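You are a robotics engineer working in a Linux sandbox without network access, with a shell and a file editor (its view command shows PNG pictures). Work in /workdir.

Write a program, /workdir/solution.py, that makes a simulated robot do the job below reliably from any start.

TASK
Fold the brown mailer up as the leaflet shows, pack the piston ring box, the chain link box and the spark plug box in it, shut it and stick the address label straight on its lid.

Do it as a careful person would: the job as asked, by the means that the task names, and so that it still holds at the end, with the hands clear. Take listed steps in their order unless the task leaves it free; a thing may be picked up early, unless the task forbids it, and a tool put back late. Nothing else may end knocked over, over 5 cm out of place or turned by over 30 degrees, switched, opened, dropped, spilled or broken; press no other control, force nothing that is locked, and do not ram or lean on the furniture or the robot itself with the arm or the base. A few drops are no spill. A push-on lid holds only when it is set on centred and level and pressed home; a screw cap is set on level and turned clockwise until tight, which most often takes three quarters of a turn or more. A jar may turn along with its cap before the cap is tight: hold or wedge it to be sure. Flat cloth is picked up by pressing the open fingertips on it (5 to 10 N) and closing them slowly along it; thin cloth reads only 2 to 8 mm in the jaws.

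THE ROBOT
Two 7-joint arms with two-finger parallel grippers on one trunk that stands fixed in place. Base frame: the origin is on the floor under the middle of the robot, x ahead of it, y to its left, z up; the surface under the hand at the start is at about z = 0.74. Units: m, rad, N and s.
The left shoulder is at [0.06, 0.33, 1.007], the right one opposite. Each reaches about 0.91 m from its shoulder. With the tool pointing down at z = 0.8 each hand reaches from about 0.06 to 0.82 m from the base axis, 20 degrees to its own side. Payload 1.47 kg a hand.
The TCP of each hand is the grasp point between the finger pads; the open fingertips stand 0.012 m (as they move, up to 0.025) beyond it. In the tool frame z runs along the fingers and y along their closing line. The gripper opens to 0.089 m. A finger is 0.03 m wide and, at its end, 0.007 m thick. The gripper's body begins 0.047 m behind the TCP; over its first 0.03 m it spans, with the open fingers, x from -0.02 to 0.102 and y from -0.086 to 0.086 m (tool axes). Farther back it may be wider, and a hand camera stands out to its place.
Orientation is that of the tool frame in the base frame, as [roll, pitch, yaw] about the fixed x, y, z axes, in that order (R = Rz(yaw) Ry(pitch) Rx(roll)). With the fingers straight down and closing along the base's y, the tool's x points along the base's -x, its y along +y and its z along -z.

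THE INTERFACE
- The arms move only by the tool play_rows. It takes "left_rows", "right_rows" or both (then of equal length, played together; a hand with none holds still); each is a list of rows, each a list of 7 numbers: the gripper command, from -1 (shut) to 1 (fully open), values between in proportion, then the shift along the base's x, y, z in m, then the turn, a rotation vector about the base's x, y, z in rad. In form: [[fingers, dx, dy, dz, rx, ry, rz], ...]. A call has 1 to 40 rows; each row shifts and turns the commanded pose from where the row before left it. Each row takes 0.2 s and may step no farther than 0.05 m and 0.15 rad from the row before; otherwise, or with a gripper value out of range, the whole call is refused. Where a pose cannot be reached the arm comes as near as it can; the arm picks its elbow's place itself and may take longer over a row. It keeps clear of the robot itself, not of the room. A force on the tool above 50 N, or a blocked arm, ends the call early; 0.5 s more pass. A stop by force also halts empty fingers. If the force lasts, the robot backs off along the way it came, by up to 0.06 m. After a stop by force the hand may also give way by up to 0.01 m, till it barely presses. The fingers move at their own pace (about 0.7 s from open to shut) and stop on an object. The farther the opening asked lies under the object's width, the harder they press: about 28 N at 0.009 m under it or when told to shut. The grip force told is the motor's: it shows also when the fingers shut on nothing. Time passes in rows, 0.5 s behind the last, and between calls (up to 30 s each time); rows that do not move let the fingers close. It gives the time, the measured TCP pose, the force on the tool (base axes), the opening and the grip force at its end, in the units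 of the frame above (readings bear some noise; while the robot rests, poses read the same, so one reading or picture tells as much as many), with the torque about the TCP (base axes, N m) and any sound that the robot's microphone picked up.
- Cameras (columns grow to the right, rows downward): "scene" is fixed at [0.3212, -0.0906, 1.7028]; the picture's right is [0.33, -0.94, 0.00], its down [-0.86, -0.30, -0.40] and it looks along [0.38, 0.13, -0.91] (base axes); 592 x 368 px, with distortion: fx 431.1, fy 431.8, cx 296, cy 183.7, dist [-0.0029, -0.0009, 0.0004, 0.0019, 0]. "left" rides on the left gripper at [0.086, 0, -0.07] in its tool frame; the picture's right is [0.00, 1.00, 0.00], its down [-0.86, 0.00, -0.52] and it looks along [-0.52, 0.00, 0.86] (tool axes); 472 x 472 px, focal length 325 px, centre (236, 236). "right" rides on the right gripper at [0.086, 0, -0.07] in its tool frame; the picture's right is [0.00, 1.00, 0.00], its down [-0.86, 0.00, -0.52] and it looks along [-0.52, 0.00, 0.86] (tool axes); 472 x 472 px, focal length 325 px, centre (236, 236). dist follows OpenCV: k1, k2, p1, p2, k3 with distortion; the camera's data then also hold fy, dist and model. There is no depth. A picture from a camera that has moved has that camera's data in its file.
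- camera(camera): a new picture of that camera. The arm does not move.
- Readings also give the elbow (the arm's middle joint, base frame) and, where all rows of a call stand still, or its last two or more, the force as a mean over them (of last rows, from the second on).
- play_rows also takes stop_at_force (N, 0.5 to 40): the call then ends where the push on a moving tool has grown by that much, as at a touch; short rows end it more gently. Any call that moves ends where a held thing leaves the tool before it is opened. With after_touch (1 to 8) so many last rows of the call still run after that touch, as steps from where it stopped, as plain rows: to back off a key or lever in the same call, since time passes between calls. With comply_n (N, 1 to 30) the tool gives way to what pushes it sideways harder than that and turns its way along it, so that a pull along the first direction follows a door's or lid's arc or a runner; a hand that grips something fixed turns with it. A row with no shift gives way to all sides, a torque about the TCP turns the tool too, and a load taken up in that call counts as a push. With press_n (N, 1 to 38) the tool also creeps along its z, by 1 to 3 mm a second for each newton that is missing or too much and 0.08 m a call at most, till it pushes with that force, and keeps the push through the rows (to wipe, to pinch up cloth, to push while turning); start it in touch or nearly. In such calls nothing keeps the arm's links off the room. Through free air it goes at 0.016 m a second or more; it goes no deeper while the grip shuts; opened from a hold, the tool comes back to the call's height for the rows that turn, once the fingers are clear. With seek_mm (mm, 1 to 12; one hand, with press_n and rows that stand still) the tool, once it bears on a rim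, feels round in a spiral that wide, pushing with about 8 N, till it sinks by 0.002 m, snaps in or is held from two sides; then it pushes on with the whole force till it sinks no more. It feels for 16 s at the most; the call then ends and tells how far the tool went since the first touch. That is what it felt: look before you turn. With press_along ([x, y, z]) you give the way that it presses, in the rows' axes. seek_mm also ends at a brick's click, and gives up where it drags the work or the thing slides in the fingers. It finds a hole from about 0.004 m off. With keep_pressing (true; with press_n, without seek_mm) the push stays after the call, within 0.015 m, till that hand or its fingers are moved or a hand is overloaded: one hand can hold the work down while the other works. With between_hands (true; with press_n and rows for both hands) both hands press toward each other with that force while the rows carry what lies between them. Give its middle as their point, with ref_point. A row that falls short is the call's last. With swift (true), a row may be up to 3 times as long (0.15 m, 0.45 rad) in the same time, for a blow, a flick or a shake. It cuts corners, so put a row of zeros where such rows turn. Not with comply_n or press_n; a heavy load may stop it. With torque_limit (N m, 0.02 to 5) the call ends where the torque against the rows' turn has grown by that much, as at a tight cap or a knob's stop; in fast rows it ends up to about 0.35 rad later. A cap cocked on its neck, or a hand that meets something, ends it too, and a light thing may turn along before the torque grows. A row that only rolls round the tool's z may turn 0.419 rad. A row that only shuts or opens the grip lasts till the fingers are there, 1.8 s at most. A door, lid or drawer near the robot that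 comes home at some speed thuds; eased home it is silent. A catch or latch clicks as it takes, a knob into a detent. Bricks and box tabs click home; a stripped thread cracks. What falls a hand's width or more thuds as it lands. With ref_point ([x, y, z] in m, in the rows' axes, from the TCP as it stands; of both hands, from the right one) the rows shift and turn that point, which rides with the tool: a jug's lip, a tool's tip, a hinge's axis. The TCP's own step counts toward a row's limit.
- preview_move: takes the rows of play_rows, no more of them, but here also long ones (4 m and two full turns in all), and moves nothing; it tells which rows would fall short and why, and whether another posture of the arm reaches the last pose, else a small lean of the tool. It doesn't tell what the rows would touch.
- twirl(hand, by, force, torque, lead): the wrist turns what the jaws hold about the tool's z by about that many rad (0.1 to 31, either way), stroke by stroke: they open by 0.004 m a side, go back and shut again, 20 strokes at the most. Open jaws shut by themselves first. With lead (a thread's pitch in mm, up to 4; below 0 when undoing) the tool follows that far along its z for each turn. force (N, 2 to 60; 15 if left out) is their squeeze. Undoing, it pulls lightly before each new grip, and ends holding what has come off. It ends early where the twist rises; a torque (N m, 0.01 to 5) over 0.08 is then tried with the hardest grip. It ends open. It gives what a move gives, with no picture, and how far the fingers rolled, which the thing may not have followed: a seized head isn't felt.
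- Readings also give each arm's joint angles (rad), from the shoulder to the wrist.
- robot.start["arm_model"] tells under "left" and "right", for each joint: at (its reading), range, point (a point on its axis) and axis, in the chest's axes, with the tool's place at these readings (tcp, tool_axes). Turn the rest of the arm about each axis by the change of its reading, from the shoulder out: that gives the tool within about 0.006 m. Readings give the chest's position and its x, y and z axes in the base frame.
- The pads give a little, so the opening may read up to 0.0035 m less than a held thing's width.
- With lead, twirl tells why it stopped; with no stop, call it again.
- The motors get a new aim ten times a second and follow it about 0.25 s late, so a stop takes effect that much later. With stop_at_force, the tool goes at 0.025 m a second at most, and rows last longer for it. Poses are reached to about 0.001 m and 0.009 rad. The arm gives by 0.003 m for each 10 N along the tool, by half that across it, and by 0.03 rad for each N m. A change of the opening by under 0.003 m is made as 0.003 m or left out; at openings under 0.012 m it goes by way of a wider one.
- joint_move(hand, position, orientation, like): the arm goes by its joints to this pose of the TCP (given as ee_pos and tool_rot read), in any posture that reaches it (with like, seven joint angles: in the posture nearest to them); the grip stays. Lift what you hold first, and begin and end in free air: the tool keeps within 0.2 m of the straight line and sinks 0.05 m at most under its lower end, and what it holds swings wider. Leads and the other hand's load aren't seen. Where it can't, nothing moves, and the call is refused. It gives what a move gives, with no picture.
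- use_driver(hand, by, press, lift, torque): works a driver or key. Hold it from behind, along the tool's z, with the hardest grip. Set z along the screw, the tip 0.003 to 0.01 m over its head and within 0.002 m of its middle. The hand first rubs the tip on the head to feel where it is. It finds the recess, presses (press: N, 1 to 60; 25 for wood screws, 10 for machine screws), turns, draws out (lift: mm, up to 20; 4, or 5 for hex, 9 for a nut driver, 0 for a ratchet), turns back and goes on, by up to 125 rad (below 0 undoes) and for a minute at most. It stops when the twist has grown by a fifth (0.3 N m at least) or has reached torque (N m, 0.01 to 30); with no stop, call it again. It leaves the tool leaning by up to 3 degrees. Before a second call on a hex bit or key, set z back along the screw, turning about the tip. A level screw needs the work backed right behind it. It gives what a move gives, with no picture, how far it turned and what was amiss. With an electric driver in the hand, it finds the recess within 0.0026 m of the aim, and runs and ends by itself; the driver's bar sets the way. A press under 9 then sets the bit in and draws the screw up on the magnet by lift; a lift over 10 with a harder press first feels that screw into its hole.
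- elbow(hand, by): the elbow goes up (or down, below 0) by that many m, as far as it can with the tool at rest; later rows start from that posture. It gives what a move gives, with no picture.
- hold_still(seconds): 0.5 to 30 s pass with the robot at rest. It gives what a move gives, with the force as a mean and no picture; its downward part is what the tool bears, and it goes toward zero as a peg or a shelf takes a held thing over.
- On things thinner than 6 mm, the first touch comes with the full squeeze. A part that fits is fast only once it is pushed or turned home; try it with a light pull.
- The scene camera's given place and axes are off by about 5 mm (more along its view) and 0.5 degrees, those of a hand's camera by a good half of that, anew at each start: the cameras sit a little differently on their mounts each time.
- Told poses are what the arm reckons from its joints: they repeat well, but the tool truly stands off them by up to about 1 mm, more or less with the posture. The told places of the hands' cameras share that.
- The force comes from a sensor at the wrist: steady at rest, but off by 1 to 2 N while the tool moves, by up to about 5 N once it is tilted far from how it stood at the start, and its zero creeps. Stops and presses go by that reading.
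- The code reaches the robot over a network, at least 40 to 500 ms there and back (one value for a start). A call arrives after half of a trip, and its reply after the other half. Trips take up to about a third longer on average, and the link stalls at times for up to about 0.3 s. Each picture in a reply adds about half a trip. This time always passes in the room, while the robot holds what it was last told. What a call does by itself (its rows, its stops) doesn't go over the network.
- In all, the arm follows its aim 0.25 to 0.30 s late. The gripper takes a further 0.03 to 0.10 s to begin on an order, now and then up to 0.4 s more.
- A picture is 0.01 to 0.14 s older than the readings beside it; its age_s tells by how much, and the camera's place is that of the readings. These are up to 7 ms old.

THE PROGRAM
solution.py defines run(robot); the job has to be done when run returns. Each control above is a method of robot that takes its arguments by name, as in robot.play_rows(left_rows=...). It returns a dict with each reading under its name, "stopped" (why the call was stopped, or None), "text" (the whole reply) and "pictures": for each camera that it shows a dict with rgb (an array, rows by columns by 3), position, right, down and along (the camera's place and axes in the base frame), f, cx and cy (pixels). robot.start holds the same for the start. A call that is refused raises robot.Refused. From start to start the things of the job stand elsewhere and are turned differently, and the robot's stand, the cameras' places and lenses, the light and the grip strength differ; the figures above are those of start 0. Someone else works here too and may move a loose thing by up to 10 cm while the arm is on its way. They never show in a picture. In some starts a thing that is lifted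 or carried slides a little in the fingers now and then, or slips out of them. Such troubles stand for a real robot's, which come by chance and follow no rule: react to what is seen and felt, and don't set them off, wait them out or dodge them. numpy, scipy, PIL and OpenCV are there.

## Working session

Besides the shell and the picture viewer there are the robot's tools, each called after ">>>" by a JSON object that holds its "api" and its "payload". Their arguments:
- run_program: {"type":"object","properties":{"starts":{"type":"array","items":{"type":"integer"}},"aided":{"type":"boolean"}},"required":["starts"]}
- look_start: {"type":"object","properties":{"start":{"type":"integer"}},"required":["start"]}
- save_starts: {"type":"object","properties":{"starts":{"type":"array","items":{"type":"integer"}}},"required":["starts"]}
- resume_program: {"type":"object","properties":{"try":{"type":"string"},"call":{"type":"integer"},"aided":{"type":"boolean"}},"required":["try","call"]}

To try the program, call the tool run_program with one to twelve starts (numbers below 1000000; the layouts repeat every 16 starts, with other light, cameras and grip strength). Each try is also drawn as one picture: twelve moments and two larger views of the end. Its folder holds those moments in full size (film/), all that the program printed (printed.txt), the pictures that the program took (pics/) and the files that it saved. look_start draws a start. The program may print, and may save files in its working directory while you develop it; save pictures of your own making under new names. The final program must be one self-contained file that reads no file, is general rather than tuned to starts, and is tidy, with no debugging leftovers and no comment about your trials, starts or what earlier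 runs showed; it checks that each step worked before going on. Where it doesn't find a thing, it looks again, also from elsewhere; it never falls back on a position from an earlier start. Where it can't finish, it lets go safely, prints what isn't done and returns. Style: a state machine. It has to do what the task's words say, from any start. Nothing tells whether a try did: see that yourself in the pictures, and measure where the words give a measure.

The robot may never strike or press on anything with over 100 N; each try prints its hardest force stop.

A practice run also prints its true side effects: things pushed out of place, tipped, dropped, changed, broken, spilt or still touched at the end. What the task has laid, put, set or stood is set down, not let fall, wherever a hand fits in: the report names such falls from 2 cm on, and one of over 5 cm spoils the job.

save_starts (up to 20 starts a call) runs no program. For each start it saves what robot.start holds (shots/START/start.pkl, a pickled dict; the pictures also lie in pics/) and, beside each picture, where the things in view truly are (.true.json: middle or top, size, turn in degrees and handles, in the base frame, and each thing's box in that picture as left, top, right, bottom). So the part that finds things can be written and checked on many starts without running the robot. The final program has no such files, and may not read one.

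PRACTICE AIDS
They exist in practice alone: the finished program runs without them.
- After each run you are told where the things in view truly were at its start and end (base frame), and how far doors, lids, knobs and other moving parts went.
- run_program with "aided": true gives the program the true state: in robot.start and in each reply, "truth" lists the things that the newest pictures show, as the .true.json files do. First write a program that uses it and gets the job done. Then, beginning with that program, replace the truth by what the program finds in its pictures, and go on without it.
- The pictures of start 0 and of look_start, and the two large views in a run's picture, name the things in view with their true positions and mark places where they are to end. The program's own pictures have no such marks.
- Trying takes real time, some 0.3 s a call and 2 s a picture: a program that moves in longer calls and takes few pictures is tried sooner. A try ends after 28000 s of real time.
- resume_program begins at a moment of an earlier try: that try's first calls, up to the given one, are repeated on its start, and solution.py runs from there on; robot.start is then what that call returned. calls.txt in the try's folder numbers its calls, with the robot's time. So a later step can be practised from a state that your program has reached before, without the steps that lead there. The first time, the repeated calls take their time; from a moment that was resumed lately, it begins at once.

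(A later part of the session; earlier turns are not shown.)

>>> {"api": "resume_program", "payload": {"try": "066_start13", "call": 343, "aided": true}}

```text
start 13: the program crashed; ended at 800 s after 22 calls; force stops 0; side effects: parcel back is still touched; parcel flap is still touched; picture: runs/070_start13/film.png
truly, at the start (base frame, m): brown mailer middle [0.459, -0.053, 0.741], turned -94.0 degrees; piston ring box middle [0.447, 0.264, 0.748], turned -10.0 degrees; brown mailer inside top [0.463, -0.053, 0.743], turned -94.0 degrees; chain link box middle [0.726, 0.177, 0.748], turned 61.0 degrees; spark plug box middle [0.581, 0.235, 0.75], turned -64.0 degrees; address label middle [0.638, -0.281, 0.815], turned -114.0 degrees; brown mailer right outer wall middle [0.45, -0.175, 0.741], turned to -0.0 degrees (shut 90.0, open 0.0); brown mailer right wall top middle [0.447, -0.21, 0.741], turned to 0.0 degrees (shut 90.0, open 0.0); brown mailer right front ear middle [0.367, -0.158, 0.741], turned to -0.0 degrees (shut 90.0, open 0.0); brown mailer right inner wall middle [0.445, -0.244, 0.741], turned to 0.0 degrees (shut 90.0, open 0.0); brown mailer right back ear middle [0.535, -0.17, 0.741], turned to 0.0 degrees (shut 90.0, open 0.0); brown mailer front wall middle [0.374, -0.047, 0.741], turned to 0.0 degrees (shut 90.0, open 0.0); brown mailer left inner wall middle [0.473, 0.138, 0.741], turned to 0.0 degrees (shut 90.0, open 0.0); new cylinder barrel middle [0.44, 0.428, 0.778], turned -90.0 degrees; brown mailer back wall middle [0.544, -0.059, 0.741], turned to -0.0 degrees (shut 90.0, open 0.0); brown mailer left wall top middle [0.47, 0.104, 0.741], turned to 0.0 degrees (shut 90.0, open 0.0)
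truly, at the end (base frame, m): brown mailer middle [0.438, -0.052, 0.741], turned -89.0 degrees; piston ring box middle [0.458, -0.028, 0.751], turned -90.0 degrees; brown mailer inside top [0.442, -0.052, 0.743], turned -89.0 degrees; chain link box middle [0.458, -0.09, 0.751], turned 0.0 degrees; spark plug box middle [0.409, -0.053, 0.753], turned -90.0 degrees; address label middle [0.638, -0.281, 0.815], turned -114.0 degrees; brown mailer back wall middle [0.491, -0.052, 0.773], turned to 91.0 degrees (shut 90.0, open 0.0); brown mailer tuck flap middle [0.402, -0.053, 0.881], turned to 68.8 degrees (shut 90.0, open 0.0); brown mailer lid middle [0.46, -0.052, 0.847], turned to 35.4 degrees (shut 90.0, open 0.0); brown mailer right inner wall middle [0.439, -0.136, 0.774], turned to 95.7 degrees (shut 90.0, open 0.0); brown mailer left inner wall middle [0.437, 0.032, 0.775], turned to 99.1 degrees (shut 90.0, open 0.0); brown mailer right lid wing middle [0.442, -0.131, 0.833], turned to 91.0 degrees (shut 90.0, open 0.0); brown mailer left lid wing middle [0.44, 0.027, 0.833], turned to 91.1 degrees (shut 90.0, open 0.0); brown mailer right wall top middle [0.439, -0.14, 0.805], turned to 83.6 degrees (shut 90.0, open 0.0); brown mailer left wall top middle [0.437, 0.035, 0.805], turned to 80.2 degrees (shut 90.0, open 0.0); brown mailer right outer wall middle [0.439, -0.143, 0.773], turned to 89.6 degrees (shut 90.0, open 0.0)
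truly, parts that move: brown mailer right outer wall turns from 90 (shut) to 0 (open) degrees: -0 at the start, -0 to 89.6 on the way, 89.6 at the end; brown mailer right wall top turns from 90 (shut) to 0 (open) degrees: 0 at the start, 0 to 84.1 on the way, 83.6 at the end; brown mailer right front ear turns from 90 (shut) to 0 (open) degrees: -0 at the start, -0 to 89.5 on the way, 89.5 at the end; brown mailer right inner wall turns from 90 (shut) to 0 (open) degrees: 0 at the start, 0 to 95.7 on the way, 95.7 at the end; brown mailer right back ear turns from 90 (shut) to 0 (open) degrees: 0 at the start, 0 to 0 on the way, 0 at the end; brown mailer front wall turns from 90 (shut) to 0 (open) degrees: 0 at the start, 0 to 91 on the way, 89.3 at the end; brown mailer left inner wall turns from 90 (shut) to 0 (open) degrees: 0 at the start, 0 to 99.1 on the way, 99.1 at the end; brown mailer back wall turns from 90 (shut) to 0 (open) degrees: -0 at the start, -0 to 91.2 on the way, 91 at the end
-0 1 y0 t0 | LLW=93 LID=-1 RLW=91 TF=75
free t779 L[-189 90 170|0 -0 -0|g88] R[14 27 180|1 -0 3|g0] M 0 1 1 y-2 t0 | LLW=91 LID=-1 RLW=91 TF=74
35 t782 L[-189 90 170|0 0 -1|g88] R[14 -39 134|0 -0 3|g0] M 1 2 1 y-1 t0 | LLW=91 LID=38 RLW=91 TF=78
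fence t786 L[1 72 25|0 0 -0|g88] R[14 -39 134|0 -1 3|g0] M 1 1 1 y-1 t0 | LLW=91 LID=37 RLW=91 TF=78
40 t790 L[1 72 25|1 2 -0|g89] R[14 -39 120|-1 -2 4|g0] M 1 2 1 y0 t0 | LLW=91 LID=42 RLW=91 TF=93
45 t791 L[1 72 25|1 3 -0|g89] R[15 -38 109|-0 -4 4|g0] M 1 2 1 y0 t0 | LLW=91 LID=46 RLW=91 TF=105
55 t793 L[1 72 25|1 3 -0|g89] R[16 -45 91|0 -3 4|g0] M 1 2 1 y0 t0 | LLW=91 LID=56 RLW=91 TF=107
62 t794 L[1 72 25|1 3 -0|g89] R[16 -48 79|1 -4 3|g0] M 1 2 1 y0 t0 | LLW=91 LID=61 RLW=91 TF=107
68 t796 L[0 72 25|1 4 -2|g89] R[15 -50 69|1 -4 3|g0] M 1 3 1 y0 t0 | LLW=91 LID=67 RLW=91 TF=106
off t798 L[1 71 25|0 1 -1|g88] R[14 -75 80|1 -1 2|g0] M 1 1 1 y0 t0 | LLW=91 LID=54 RLW=91 TF=82
   close 1 [ 1 71 25  0  0 90] [  5 -25 140   0   0   0]
   SHORT ['right hand out of reach, approached as far as the arm can: row 6 (row 6: the arm would meet the other arm; short by 0.007 m and 0.035 rad)'] [array([-0.3 , -0.24,  1.01,  2.4 ,  0.18,  0.79,  2.14])]
Traceback (most recent call last):
  File "solution.py", line 305, in run
    b=Bot(robot); b.only=('lid','tuck'); b.box(); tuck1(b); tuckin(b)
                                                            ~~~~~~^^^
  File "solution.py", line 299, in tuckin
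    b.go('right',[5,-60,140,0,-10,0],[5,-25,140,0,0,0],w=0.12); b.go('left',[0,90,100,0,0,90],[-190,90,170,0,0,90]); b.pic('scene'); b.show('in')
    ~~~~^^^^^^^^^^^^^^^^^^^^^^^^^^^^^^^^^^^^^^^^^^^^^^^^^^^^^^
  File "solution.py", line 104, in go
    def go(s,h,*poses,g=None,**kw): return s.play({h:list(poses)},grip={} if g is None else {h:g},**kw)
                                           ~~~~~~^^^^^^^^^^^^^^^^^^^^^^^^^^^^^^^^^^^^^^^^^^^^^^^^^^^^^^
  File "solution.py", line 98, in play
    if not why: print('   SHORT',[l[:300] for l in r['text'].split('\n') if 'out of reach' in l],[np.round(r[h+'_joint angles'],2) for h in hs]); assert s.lax
                                                                                                                                                         ^^^^^
AssertionError
```

```bash
cd /workdir; ls; wc -l *.py
```

```text
clr.py
e.py
geo.py
kin.py
last.sh
lib.py
mk.sh
mont.py
pics
runs
shots
solution.py
start0
steps.py
tmp
   55 clr.py
    2 e.py
   16 geo.py
   26 kin.py
  187 lib.py
   14 mont.py
  305 solution.py
  116 steps.py
  721 total
```

```bash
cd /workdir; cat lib.py; cat steps.py; cat e.py; cat mk.sh last.sh
```

```text
import re
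import numpy as np
from scipy.spatial.transform import Rotation as Rot
np.set_printoptions(precision=4,suppress=True,linewidth=200)
def unit(v): v=np.array(v,float); return v/np.linalg.norm(v)
def rotv(v): return Rot.from_rotvec(v).as_matrix()
def rz(deg): return rotv([0,0,np.radians(deg)])
def rx(deg): return rotv([np.radians(deg),0,0])
def ry(deg): return rotv([0,np.radians(deg),0])
TIP=24.5
DOWN=np.diag([1.,-1,-1])
def axes(q):
    """q = x,y,z (mm, tip), lean toward x, lean toward y (deg; where the wrist goes), camera azimuth (deg)"""
    return rotv(np.radians([-q[4],q[3],0]))@rz(q[5])@DOWN
def short(gap):
    """how far the fingertips stand behind the shut tip at this opening (mm)"""
    q=np.arccos((max(gap,1.6)/2-9.0)/55.0)
    return 55.0*np.sin(np.arccos(-8.2/55))-55.0*np.sin(q)
def grip_of(gap): return -1. if gap<=0 else min(1.,gap/44.45-1)
def hull(gap):
    g=gap/2; B=[((-15,15),(-g-13,g+13),(0,36)),((-15,15),(-g-21,g+21),(36,50)),((-15,15),(-g-33,g+33),(50,67)),((-20,20),(-50-.8*g,50+.8*g),(74,105)),((-40,40),(-50,50),(102,175)),((-55,-30),(-25,25),(110,165)),((62,108),(-23,23),(76,125)),((30,70),(-15,15),(105,135)),((-45,45),(-45,45),(175,300))]
    B=np.array(B,float)*np.array([1,1,-1])[:,None]; B.sort(-1); P=[]
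    for b in B:
        G=np.stack(np.meshgrid(*[np.linspace(a,c,int((c-a)/15)+2) for a,c in b],indexing='ij'),-1); m=np.ones(G.shape[:3],bool); m[1:-1,1:-1,1:-1]=False; P.append(G[m])
    return B,np.vstack(P)
def apart(q1,g1,q2,g2):
    B,_=hull(g1); _,P=hull(g2); L=(P@axes(q2).T+q2[:3]-q1[:3])@axes(q1)
    return np.linalg.norm(np.maximum(0,np.maximum(B[None,:,:,0]-L[:,None],L[:,None]-B[None,:,:,1])),axis=-1).min()
class Bot:
    joints=(); only=None; lax=False; resume=True; verbose=False
    def __init__(s,robot):
        s.robot=robot; s.r=robot.start; s.q={}; s.g={}
        s.truth={}; s.note(s.r); s.c=np.zeros(3); s.yaw=0.; s.M=np.eye(3)
        for h in('left','right'):
            s.sync(h); gap=s.r[h+'_finger_gap']; s.g[h]=-1 if gap<0.006 else min(1,gap/0.0445-1)
    def note(s,r):
        for t in r.get('truth') or []: s.truth[t['name'].replace('brown mailer ','')]=t
    def meas(s,h):
        p=np.array(s.r[h+'_ee_pos']); R=Rot.from_euler('xyz',s.r[h+'_tool_rot']).as_matrix()
        sg=1 if h=='left' else -1
        tip=s.M.T@((p-s.c)*1000+R[:,2]*TIP); R=s.M.T@R
        u=-R[:,2]; n=np.hypot(u[0],u[1]); lean=np.degrees(np.arctan2(n,u[2]))*u[:2]/max(n,1e-9)
        x=rotv(np.radians([-lean[1],lean[0],0])).T@R[:,0]; az=np.degrees(np.arctan2(x[1],x[0]))
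        if h in s.q: ref=s.q[h][5]
        else: ref=np.degrees(np.arctan2(p[1]-0.33*sg,p[0]-0.06)+sg*s.r[h+'_joint angles'][6])-s.yaw
        return np.r_[tip,lean,ref+(az-ref+180)%360-180]
    def sync(s,h): s.q[h]=s.meas(h)
    def tcp(s,q):
        R=s.M@axes(q); return s.c+s.M@(np.array(q[:3])/1000)-R[:,2]*TIP/1000,R
    def F(s,h): return s.M.T@np.array(s.r[h+'_ft_force'])
    def take(s,r):
        s.r=r; s.note(r)
        if r.get('stopped') and 'as was asked' not in r['stopped']: print('   STOPPED',r['stopped'][:90]); 'held thing' in r['stopped'] or s.show('stop'); assert s.lax or 'held thing' in r['stopped']
        for l in r['text'].split('\n'):
            if l.strip() and not l.startswith(('t:','left','right','chest','stop')) and 'picture' not in l: print('   !!',l[:160])
        return r
    def pic(s,*cs):
        for c in cs: r=s.robot.camera(camera=c); s.note(r)
        return r['pictures'][c]
    def rows(s,q0,qs,gs):
        p,R=s.tcp(q0); rows=[]
        for q,g in zip(qs,gs):
            p1,R1=s.tcp(q); d=np.round(p1-p,4); e=np.round(Rot.from_matrix(R1@R.T).as_rotvec(),3); p=p+d; R=rotv(e)@R
            rows.append([float(g),*map(float,d),*map(float,e)])
        return rows
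    def play(s,paths,v=30,w=0.1,still=0,grip={},gaps=None,**kw):
        hs=list(paths); cur={h:s.q[h] for h in hs}; seq={h:[] for h in hs}; gs={h:[] for h in hs}
        for h in grip: s.g[h]=grip_of(grip[h])
        for i in range(len(paths[hs[0]])):
            d={h:np.array(paths[h][i],float)-cur[h] for h in hs}
            n=int(np.ceil(max(max(np.linalg.norm(d[h][:3])/v,np.radians(np.linalg.norm(d[h][3:5])+abs(d[h][5]))/w,1e-3) for h in hs)))
            for h in hs:
                g1=grip_of(gaps[i]) if gaps else s.g[h]; gs[h]+=list(np.linspace(s.g[h],g1,n+1)[1:]); s.g[h]=g1
                seq[h]+=[cur[h]+d[h]*(k+1)/n for k in range(n)]; cur[h]=seq[h][-1]
        for h in hs: seq[h]+=[cur[h]]*still; gs[h]+=[s.g[h]]*still
        a=0; N=len(seq[hs[0]])
        for i in range(N-1,-1,-2):
            Q={h:(seq[h][i],(gs[h][i]+1)*44.45) if h in hs else (s.meas(h),(s.g[h]+1)*44.45) for h in s.q}; d=apart(*Q['left'],*Q['right'])
            assert d>1,('hands meet',Q)
            if d<8: print('   close',round(d),*[np.round(Q[h][0]).astype(int) for h in Q]); break
        while a<N:
            r=s.take(s.robot.play_rows(**{h+'_rows':s.rows(s.q[h],seq[h][a:a+40],gs[h][a:a+40]) for h in hs},**kw))
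            why=r.get('stopped') or ''
            if 'held thing' in why and s.resume:
                a+=int(re.search(r'row (\d+)',why).group(1))-1
                for h in s.q:
                    q=s.q[h]; s.sync(h)
                    if h not in hs and np.linalg.norm(q[:3]-s.q[h][:3])>2:
                        s.robot.play_rows(**{h+'_rows':s.rows(s.q[h],[(s.q[h]+q)/2,q,q],[s.g[h]]*3)}); s.q[h]=q
                continue
            if 'as was asked' in why:
                for h in hs:
                    S=np.array([s.q[h]]+seq[h][a:a+40]); m=s.meas(h)[:3]; D=S[1:]-S[:-1]
                    t=np.clip(((m-S[:-1,:3])*D[:,:3]).sum(1)/np.maximum((D[:,:3]**2).sum(1),1e-9),0,1)
                    Q=S[:-1]+t[:,None]*D; s.q[h]=Q[np.argmin(np.linalg.norm(Q[:,:3]-m,axis=1))]
                return r
            if why or 'out of reach' in r['text']:
                if not why: print('   SHORT',[l[:300] for l in r['text'].split('\n') if 'out of reach' in l],[np.round(r[h+'_joint angles'],2) for h in hs]); assert s.lax
                for h in s.q: s.sync(h)
                return r
            a=min(a+40,N)
            for h in hs: s.q[h]=seq[h][a-1]
        return r
    def go(s,h,*poses,g=None,**kw): return s.play({h:list(poses)},grip={} if g is None else {h:g},**kw)
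    def by(s,h,*d,**kw): return s.go(h,s.q[h]+np.r_[d,np.zeros(6-len(d))],**kw)
    def press(s,h,n,rows=6,**kw):
        r=s.take(s.robot.play_rows(**{h+'_rows':[[float(s.g[h]),0,0,0,0,0,0]]*rows},press_n=n,**kw)); s.sync(h); return r
    def hold(s,h,x,y,lx,ly,az,n=25,side=(0,0),z=3):
        z+=4.8*np.sin(np.radians(np.hypot(lx,ly)))
        s.go(h,[x,y,z+20,lx,ly,az],w=0.14); s.go(h,[x,y,z+5,lx,ly,az],v=10,still=1); F0=s.F(h)
        k=0.7*n; s.go(h,[*(np.array([x,y,z-1-0.45*k])-0.33*k*s.radial(h,(x,y))-0.5*np.r_[side,0]),lx,ly,az],v=3,still=1)
        for i in range(8):
            e=s.F(h)-F0-np.array([*side,n])
            if abs(e[2])<2.5 and np.hypot(*e[:2])<3: break
            s.by(h,*np.clip(e*[0.7,0.7,0.4],-6,6),v=5,still=1)
    def posture(s,h,q):
        p,R=s.tcp(q); sg=1 if h=='left' else -1; a=-sg*np.arctan2(p[1]-0.33*sg,p[0]-0.06)
        j7=a+sg*np.radians(q[5]+s.yaw)
        s.take(s.robot.joint_move(hand=h,position=list(map(float,p)),orientation=list(map(float,Rot.from_matrix(R).as_euler('xyz'))),like=[float(a),0.3,0,1.8,0,1.0,float(j7)])); s.q[h]=np.array(q,float); s.sync(h)
        print(h,np.round(s.r[h+'_joint angles'],2))
    def unhold(s,h,up=25):
        m=s.meas(h); m[3:]=s.q[h][3:]
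        s.go(h,m+[0,0,1,0,0,0],v=4); s.by(h,0,0,up,v=15,still=1); s.sync(h)
    def radial(s,h,p):
        u=s.M.T@(np.array([0.06,0.33 if h=='left' else -0.33,0])-s.c)*1000; u=np.array(p[:2])-u[:2]; return np.r_[u/np.linalg.norm(u),0]
    def give(s,h,p):
        r=s.radial(h,p); t=np.array([-r[1],r[0],0]); z=np.array([0,0,1.]); o=np.outer
        return 0.55*o(r,r)+0.65*o(t,t)+0.5*o(z,z)+0.33*o(r,z)+0.33*o(z,r)
    def pry(s,h,p,d,az,r,n,angles,release=True,m=None,tilt=0):
        m=np.array([*(d if m is None else m),0.]); p=np.array([*p,0.]); d=np.array([*d,0.]); z=np.array([0,0,1.]); G=s.give(h,p)
        cs=lambda k:(np.cos(np.radians(k)),np.sin(np.radians(k)))
        want=lambda k:-n*(d+(d@m)*(m*(cs(k)[0]-1)-z*cs(k)[1]))
        def pose(k,corr):
            t=p+r*(1-cs(k)[0])*m+r*cs(k)[1]*z-15*d-G@want(k)+corr; t[2]=min(t[2]-0.5,1.3*r*cs(k)[1]-0.3)
            return [*t,tilt*k/angles[-1],0,az]
        s.go(h,[*(p-25*d+12*z),0,0,az],w=0.14); s.go(h,[*(p-25*d+5*z),0,0,az],v=8,still=1); F0=s.F(h); corr=np.zeros(3); log=[]
        s.go(h,[*(p-25*d-0.3*z),0,0,az],[*(p-17*d-0.8*z),0,0,az],pose(0,corr),v=3,still=1)
        def fix(k):
            F=s.F(h)-F0; w=m*cs(k)[1]+z*cs(k)[0]; e=F-want(k); e-=(e@w)*w; P=F@want(k)/n; log.append(f'{k}:{P:.1f}'); s.verbose and s.show(log[-1])
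            c=0.8*G@e; corr[:]+=c*min(1,4/max(np.linalg.norm(c),1e-6)); return P
        for i in range(5):
            if fix(0)>0.8*n: break
            corr[2]=0; s.go(h,pose(0,corr),v=3,still=1)
        for a0,a1 in zip(angles,angles[1:]):
            s.go(h,*[pose(k,corr) for k in np.linspace(a0,a1,int(np.radians(a1-a0)*r/3.5)+2)],v=5)
            if fix(a1)<0.25*n: break
        s.show('pry '+' '.join(log))
        if release: s.go(h,[*(p-25*d)[:2],*s.q[h][2:]],v=15)
    def track(s,h,*poses,v=8,gain=1.,tag=None,most=25):
        off=s.q[h][:3]-s.meas(h)[:3]
        for q in poses:
            q=np.array(q,float); s.go(h,q+np.r_[off,0,0,0],v=v); off+=gain*(q[:3]-s.meas(h)[:3]); off*=min(1,most/max(np.linalg.norm(off),1e-6))
            if tag: s.show(tag)
    def wait(s,t): return s.take(s.robot.hold_still(seconds=t))
    def reframe(s,c,yaw):
        M=rz(yaw); c=np.array(c,float)
        for h in s.q:
            q=s.q[h]; s.q[h]=np.r_[M.T@(s.M@q[:3]+(s.c-c)*1000),(M.T@s.M)[:2,:2]@q[3:5],q[5]+s.yaw-yaw]
        s.c,s.yaw,s.M=c,yaw,M
    def box(s):
        t=s.truth['brown mailer']; s.reframe([*t['centre'][:2],0.74],t['yaw'])
    def show(s,tag='',only=None):
        ang={k:t['now'] for k,t in s.truth.items() if 'now' in t and (abs(t['now'])>=1) and (s.only is None or any(o in k for o in s.only))}
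        m=s.truth['brown mailer']
        sh=lambda k:''.join(w[0] for w in k.split()).upper() if k!='lid' else 'LID'
        f=lambda v:' '.join(f'{x:.1f}' for x in v)
        mc=s.M.T@(np.array(m['centre'])-s.c)*1000
        f=lambda v:' '.join(f'{x:.0f}' for x in v); H=lambda h:f"{h[0].upper()}[{f(s.meas(h)[:3])}|{f(s.F(h))}|g{s.r[h+'_finger_gap']*1000:.0f}]"
        print(f"{tag} t{s.r['t']:.0f} {H('left')} {H('right')} M {mc[0]:.0f} {mc[1]:.0f} {mc[2]:.0f} y{m['yaw']-s.yaw:.0f} t{m['tilt']} |",' '.join(f'{sh(k)}={a:.0f}' for k,a in sorted(ang.items())),*[h[0]+str(np.round(s.r[h+'_joint angles'],1)).replace('  ',' ') for h in s.joints])
# camera azimuths in the mailer frame (mailer yaw -90): 90 = away from robot, 180 = left, 0 = right;
# toward the robot: 270 for the right hand, -90 for the left hand
def S(a): return np.sin(np.radians(a))
def C(a): return np.cos(np.radians(a))
def aim(tip,u,c,ref):
    """pose with the wrist toward u and the camera toward c"""
    u=unit(u); n=np.hypot(u[0],u[1]); lean=np.degrees(np.arctan2(n,u[2]))*u[:2]/max(n,1e-9)
    x=rotv(np.radians([-lean[1],lean[0],0])).T@np.array(c,float); az=np.degrees(np.arctan2(x[1],x[0]))
    return np.r_[tip,lean,ref+(az-ref+180)%360-180]
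def lidaxes(L): return np.array([[1,0,0],[0,-S(L),C(L)],[0,-C(L),-S(L)]]).T
def onlid(L,x,r,n): return np.array([0,54,64.7])+lidaxes(L)@[x,r,n]
def tuckgrip(L,phi,x,a,tilt):
    A=lidaxes(L+phi); T=onlid(L,x,104.4,0)
    return aim(T+A@[a*np.tan(np.radians(tilt))*0,a,0],A@[S(tilt),C(tilt),0],A@[C(tilt),-S(tilt),0],0)
def wingpush(L,th,ly,w=38,off=0,r=56):
    A=lidaxes(L); nrm=A@[S(th),0,-C(th)]; p=onlid(L,79.5+w*C(th),r,w*S(th))+nrm*(1.5+off)
    R=axes([0,0,0,35,ly,0]); k=lambda v:np.clip(v@nrm/0.2,-1,1)
    return np.r_[p+15*R[:,0]*k(R[:,0])+4.8*R[:,1]*k(R[:,1]),35,ly,0]
def S(a): return np.sin(np.radians(a))
def C(a): return np.cos(np.radians(a))
def front(b):
    b.play({'left':[[-60,30,150,-25,10,180]],'right':[[120,-140,150,0,0,270]]},v=45,w=0.14,grip={'left':0,'right':0})
    b.hold('left',20,36,-25,10,180,32,(0,5))
    b.pry('right',(40,-115),(0,1),270,61,13,[0,10,22,40,60])
    at=lambda y,z:[40,y-15,z,0,0,270]
    b.go('right',at(-122,1),v=12); b.go('right',at(-106,1),at(-101,12),at(-91,24),at(-58,30),at(-25,38),at(-19,30),at(-17,24),v=7)
    b.wait(8); b.show('fw'); b.go('right',at(-30,38),at(-75,40),at(-75,90),[120,-75,100,0,0,270],v=20)
def back1(b):
    b.unhold('left',90)
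    b.play({'left':[[-110,10,110,0,0,150],[-110,0,110,0,-8,-90]],'right':[[170,30,130,0,0,270],[170,150,130,0,0,70]]},v=45,w=0.14); b.box()
    b.go('left',[-10,-25,100,0,-8,-90])
    b.posture('right',[110,235,100,0,0,70])
def back1b(b):
    b.hold('left',0,-26,0,-8,-90,22); b.show('hold')
    b.pry('right',(93,209.5),(-0.345,-0.939),70,157,5.7,[0,5,12,20,30,40,50,60,70],m=(0,-1),tilt=14,release=False)
    b.go('right',[105,160,140,14,0,70],[105,215,125,10,0,70],[105,285,130,10,0,70],v=15); b.show('rel')
def back2(b):
    face=lambda r,a,ly:[30,54+r*C(a)+1.5*S(a)+4.8*C(ly),1.5+r*S(a)-1.5*C(a)-4.8*S(ly),0,ly,0]
    edge=lambda a,h,lx:[35,54+223*C(a)+15+1.5*S(a),1.5+223*S(a)-h,lx,0,90]
    b.go('right',[35,296,130,15,0,80],[35,295,5,15,0,90],v=20); b.show('eng')
    b.go('right',edge(12,43,15),edge(16,40,15),edge(20,37,15),edge(25,34,15),edge(32,31,12),edge(40,35,10),v=8); b.show(40)
    b.go('right',edge(55,50,5),edge(70,60,0),edge(88,62,0),[30,50,130,0,15,70],[30,52,85,0,30,30],face(52,97,35),v=14); b.show('p')
    b.track('right',*[face(52,a,35) for a in(107,117,127,137,145,150,150)],tag='tr')
    b.wait(8); b.go('right',face(52,135,35),face(52,110,35),face(50,90,40),face(50,70,45),v=6); b.show('rel'); b.go('right',[150,130,90,20,40,0],v=15); b.show('away'); b.pic('scene')
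def mir(q,s): q=np.array(q,float); return q if s>0 else np.array([-q[0],q[1],q[2],-q[3],q[4],180-q[5]])
def ears(b,s):
    h,o=('right','left') if s>0 else ('left','right'); M=lambda *L:[mir(q,s) for q in L]
    b.go(h,*M([190,96,60,45,0,180],[134,96,24,48,0,180]),v=20)
    b.go(h,*M([128,60,22,45,0,180],[130,38,19,35,0,200],[124,22,16,27,0,225],[102,20,13,22,0,250]),v=8); b.show('e90')
    b.go(h,*M([84,20,12,20,-4,262],[66,20,12,15,-8,262],[61,23,12,15,-8,262]),v=6); b.wait(8); b.show('be')
    b.go(h,*M([68,14,12,15,-8,262],[84,6,12,18,-4,262],[110,0,14,18,0,262],[135,-10,18,15,0,262]),v=10); b.show('rel')
    b.go(h,*M([170,-30,25,12,0,262],[170,-98,25,12,0,262],[126,-98,13,12,0,262]),v=20)
    b.go(h,*M([126,-60,13,12,0,262],[124,-35,13,14,0,262],[118,-22,13,16,0,262],[100,-20,13,18,0,262]),v=8); b.show('e90')
    b.go(h,*M([84,-20,12,16,4,262],[66,-20,12,14,8,262],[61,-23,12,12,8,262]),v=6); b.wait(8); b.show('fe')
    b.go(h,*M([68,-16,12,12,6,262],[84,-14,12,14,2,262],[110,-14,14,15,0,262],[135,-10,20,15,0,262]),v=10); b.show('rel')
def side(b,s):
    h,o=('right','left') if s>0 else ('left','right'); M=lambda *L:[mir(q,s) for q in L]; az=180 if s>0 else 0
    at=lambda x,z,l=0:[x+15,0,z,l,0,180]
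    b.go(h,*M([245,0,60,0,0,180]),v=40,w=0.14)
    b.pry(h,(s*220,0),(-s,0),az,63,7,[0,15,35,55,75])
    b.go(h,*M(at(226,1)),v=15); b.show('eng')
    b.go(h,*M(at(211,1),at(206,12),at(196,24),at(175,35),at(150,40,5),at(125,40,10),at(108,36,12),at(100,24,10),at(100,14,6)),v=8); b.show('in')
    b.wait(6); b.go(h,*M(at(108,36,12),at(150,42,10),at(195,42,0)),v=15); b.show('rel')
    b.pry(h,(s*160,0),(-s,0),az,68,7,[0,15,30,45],release=False)
    b.go(h,*M(at(125,45,5),at(105,42,10),at(90,40,15)),v=8); b.show('out'); b.wait(4)
    b.go(h,*M(at(125,45,10),at(170,45,0),at(170,110,0)),v=15); b.show('rel')
def J(x,z,gap,lean,y=0): return [x+gap/2*C(lean)-short(gap)*S(lean),y,z-gap/2*S(lean)-short(gap)*C(lean),lean,0,270]
def roll(b,s):
    h='right' if s>0 else 'left'; M=lambda *L:[mir(q,s) for q in L]
    b.go(h,*M([185,0,120,10,0,262]),v=30,w=0.14)
    W=[(135,112,62,25),(110,92,62,25),(76,78,60,25),(58,70,48,25),(56,58,42,18),(59,44,36,10),(62,30,32,2),(63,20,30,0)]
    b.go(h,*M(J(*W[0])),gaps=[62]); b.go(h,*M(*[J(*w) for w in W[1:]]),gaps=[w[2] for w in W[1:]],v=7); b.show('rolled')
    b.go(h,*M([86,0,20,0,0,270]),gaps=[13],v=2); b.show('13')
    b.go(h,*M([87.5,0,20,0,0,270]),g=0,still=5); b.show('shut')
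    b.go(h,*M([87.5,0,20,0,0,270]),g=13,still=1)
    b.go(h,*M([88,7,24,0,-15,270],[88,12,23,0,-28,270],[93,12,22,0,-28,270]),v=6,w=0.1,still=1); b.show('bias')
    for z in(15,11,8,5,2):
        b.go(h,*M([93,12,z,0,-28,270]),v=3,still=2); b.show(z)
        if b.F(h)[2]>24: break
def item(b,name):
    t=b.truth[name]; p=b.M.T@(np.array(t['centre'])-b.c)*1000; return p[:2],t['yaw']-b.yaw
def pack(b,name,w,hgt,to,turn,period):
    for i in range(3):
        p,yaw=item(b,name); az=-90+(yaw+turn+90)%period
        b.go('left',[*p,70,0,0,az],g=min(89,w+24),v=45,w=0.14); b.pic('left')
        if np.linalg.norm(item(b,name)[0]-p)<1.5: break
    z=hgt-8-short(w)
    b.go('left',[*p,30,0,0,az],v=30); b.go('left',[*p,z,0,0,az],v=12,still=1)
    b.go('left',[*p,z,0,0,az],g=w-6,still=3); b.show('grip')
    b.go('left',[*p,95,0,0,az],v=25); b.go('left',[min(p[0],-230),-10,95,0,0,-90],[to[0],-10,95,0,0,-90],[*to,70,0,0,-90],v=35,w=0.14); b.go('left',[*to,25,0,0,-90],v=20); b.go('left',[*to,z+3,0,0,-90],v=6,still=1); b.show('down')
    b.go('left',[*to,z+3,0,0,-90],g=w+5,still=3); b.go('left',[*to,36,0,0,-90],v=12)
    b.go('left',[*to,70,0,0,-90],[to[0],-10,95,0,0,-90],v=25); b.pic('left'); print(name,item(b,name)); b.go('left',[-230,-10,95,0,0,-90],v=45)
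def pinch(b,s):
    h='right' if s>0 else 'left'; M=lambda *L:[mir(q,s) for q in L]
    b.go(h,*M([70,-54,110,40,0,0]),g=24,w=0.14); b.go(h,*M([30,-54,46,40,0,0]),v=15,still=1); b.go(h,*M([30,-54,46,40,0,0]),g=0,still=4)
def unpinch(b,s):
    h='right' if s>0 else 'left'; M=lambda *L:[mir(q,s) for q in L]
    b.go(h,*M([30,-54,46,40,0,0]),g=14,still=3); b.go(h,*M([30,-56,80,40,0,0],[30,-85,90,40,0,0],[130,-85,130,30,0,0]),v=15)
def holdlid(b,s,back):
    h='right' if s>0 else 'left'; M=lambda *L:[mir(q,s) for q in L]; y=110 if back else 58; x=28 if s>0 else 15
    b.go(h,*M([130,20,250,0,0,0],[x,y,240,0,0,0]),g=89,w=0.14); b.go(h,*M([x,y,172 if back else 180,0,0,0]),v=20)
    if back: b.go(h,*M([x,75,176,0,0,0],[x,54,184,0,0,0]),gaps=[70,30],v=10)
    b.go(h,*M([x,54,188,0,0,0]),g=0,still=5); b.show('lid')
def freelid(b,s):
    h='right' if s>0 else 'left'; M=lambda *L:[mir(q,s) for q in L]; x=28 if s>0 else 15
    b.go(h,*M([x,60,188,0,0,0]),g=60,still=4); b.go(h,*M([x,60,250,0,0,0],[190,40,230,15,0,0]),v=25)
def wing(b,s):
    h='right' if s>0 else 'left'; M=lambda *L:[mir(q,s) for q in L]; W=lambda th,ly,off=0:wingpush(0,th,ly,off=off)
    b.go(h,*M([190,20,150,35,-5,0],[180,85,130,35,-5,0],W(0,-5,22)),g=0,w=0.14)
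    for a in((0,-5),(30,-8),(60,-18),(90,-28),(120,-30),(140,-30),(150,-30)):
        b.go(h,*M(W(*a)),v=7); a[0]==150 and b.show(a[0])
    b.wait(8); b.go(h,*M(W(120,-30),W(90,-30),W(70,-30,10),[190,0,140,35,-15,0]),v=10); b.show('wing')
def tuck1(b):
    G=lambda L,phi,a=19,t=0:tuckgrip(L,phi,28,a,t)
    b.go('right',*[G(*a) for a in((-12,12),(-25,35),(-35,60),(-39,85),(-40,104))],v=10,w=0.12,still=1); b.show('max')
    b.go('right',G(-37,85),G(-30,60),w=0.12); b.go('right',G(-28,56),g=40,still=3); b.go('right',G(-28,56,70),v=20); b.pic('scene'); b.show('rel')
def onflap(L,phi,a,lean,x=15):
    p=onlid(L,x,104.4,0)+lidaxes(L+phi)@[0,a,-1.5]; k=np.clip((L+phi-90+lean)/12,-1,1); R=axes([0,0,0,0,lean,0])
    e=R[:,1]*np.sign(R[1,1]); n=-lidaxes(L+phi)[:,2]
    return np.r_[p+lidaxes(L+phi)[:,1]*4.8*(-1)-e*4.8*0+n*(4.8*abs(e@n)),0,lean,0]
def tuckin(b):
    P=onflap
    b.go('right',P(-22,54,42,0)+[0,10,40,0,0,0],g=0,w=0.12); b.go('right',P(-24,52,42,0)+[0,3,3,0,0,0],v=10); b.go('right',P(-12,62,42,0),P(-5,82,42,0),v=6,still=1); b.show('on')
    unpinch(b,-1); b.go('left',[-190,-60,170,0,0,180],[-190,90,170,0,0,90],w=0.14,g=89); b.pic('scene'); b.show('free')
    b.go('right',P(10,84,42,-10),P(22,84,42,-18),P(35,84,42,-28),v=8,still=1); b.show('35')
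    b.go('left',[0,95,120,0,0,90],[0,80,25,0,0,90],[0,71,25,0,0,90],v=20); b.pic('scene'); b.show('fence')
    for L,phi in((40,98),(45,109),(55,109),(62,109),(68,109)):
        b.track('right',P(L,phi,40,-40),v=5,tag=L)
    b.go('right',b.meas('right')+[0,-25,12,0,0,0],v=5); b.show('off')
    b.go('right',[5,-60,140,0,-10,0],[5,-25,140,0,0,0],w=0.12); b.go('left',[0,90,100,0,0,90],[-190,90,170,0,0,90]); b.pic('scene'); b.show('in')
    for z in(95,80,70,66,62):
        b.go('right',[5,-33,z,0,0,0],v=5,still=1); b.show(z)
        if b.F('right')[2]>12: break
    b.wait(8); b.by('right',0,0,30,v=4); b.show('up'); b.by('right',0,0,70); b.wait(20); b.pic('scene'); b.show('end')
def run(robot):
    b=Bot(robot); b.only=('lid','tuck'); b.box(); tuck1(b); tuckin(b)
#!/bin/bash
cat "$@" > /workdir/solution.py
#!/bin/bash
d=$(ls -dt /workdir/runs/*/ | head -1); echo $d; grep -v '^\.$' $d/printed.txt | grep -v '^$' | tail -${1:-100}
```

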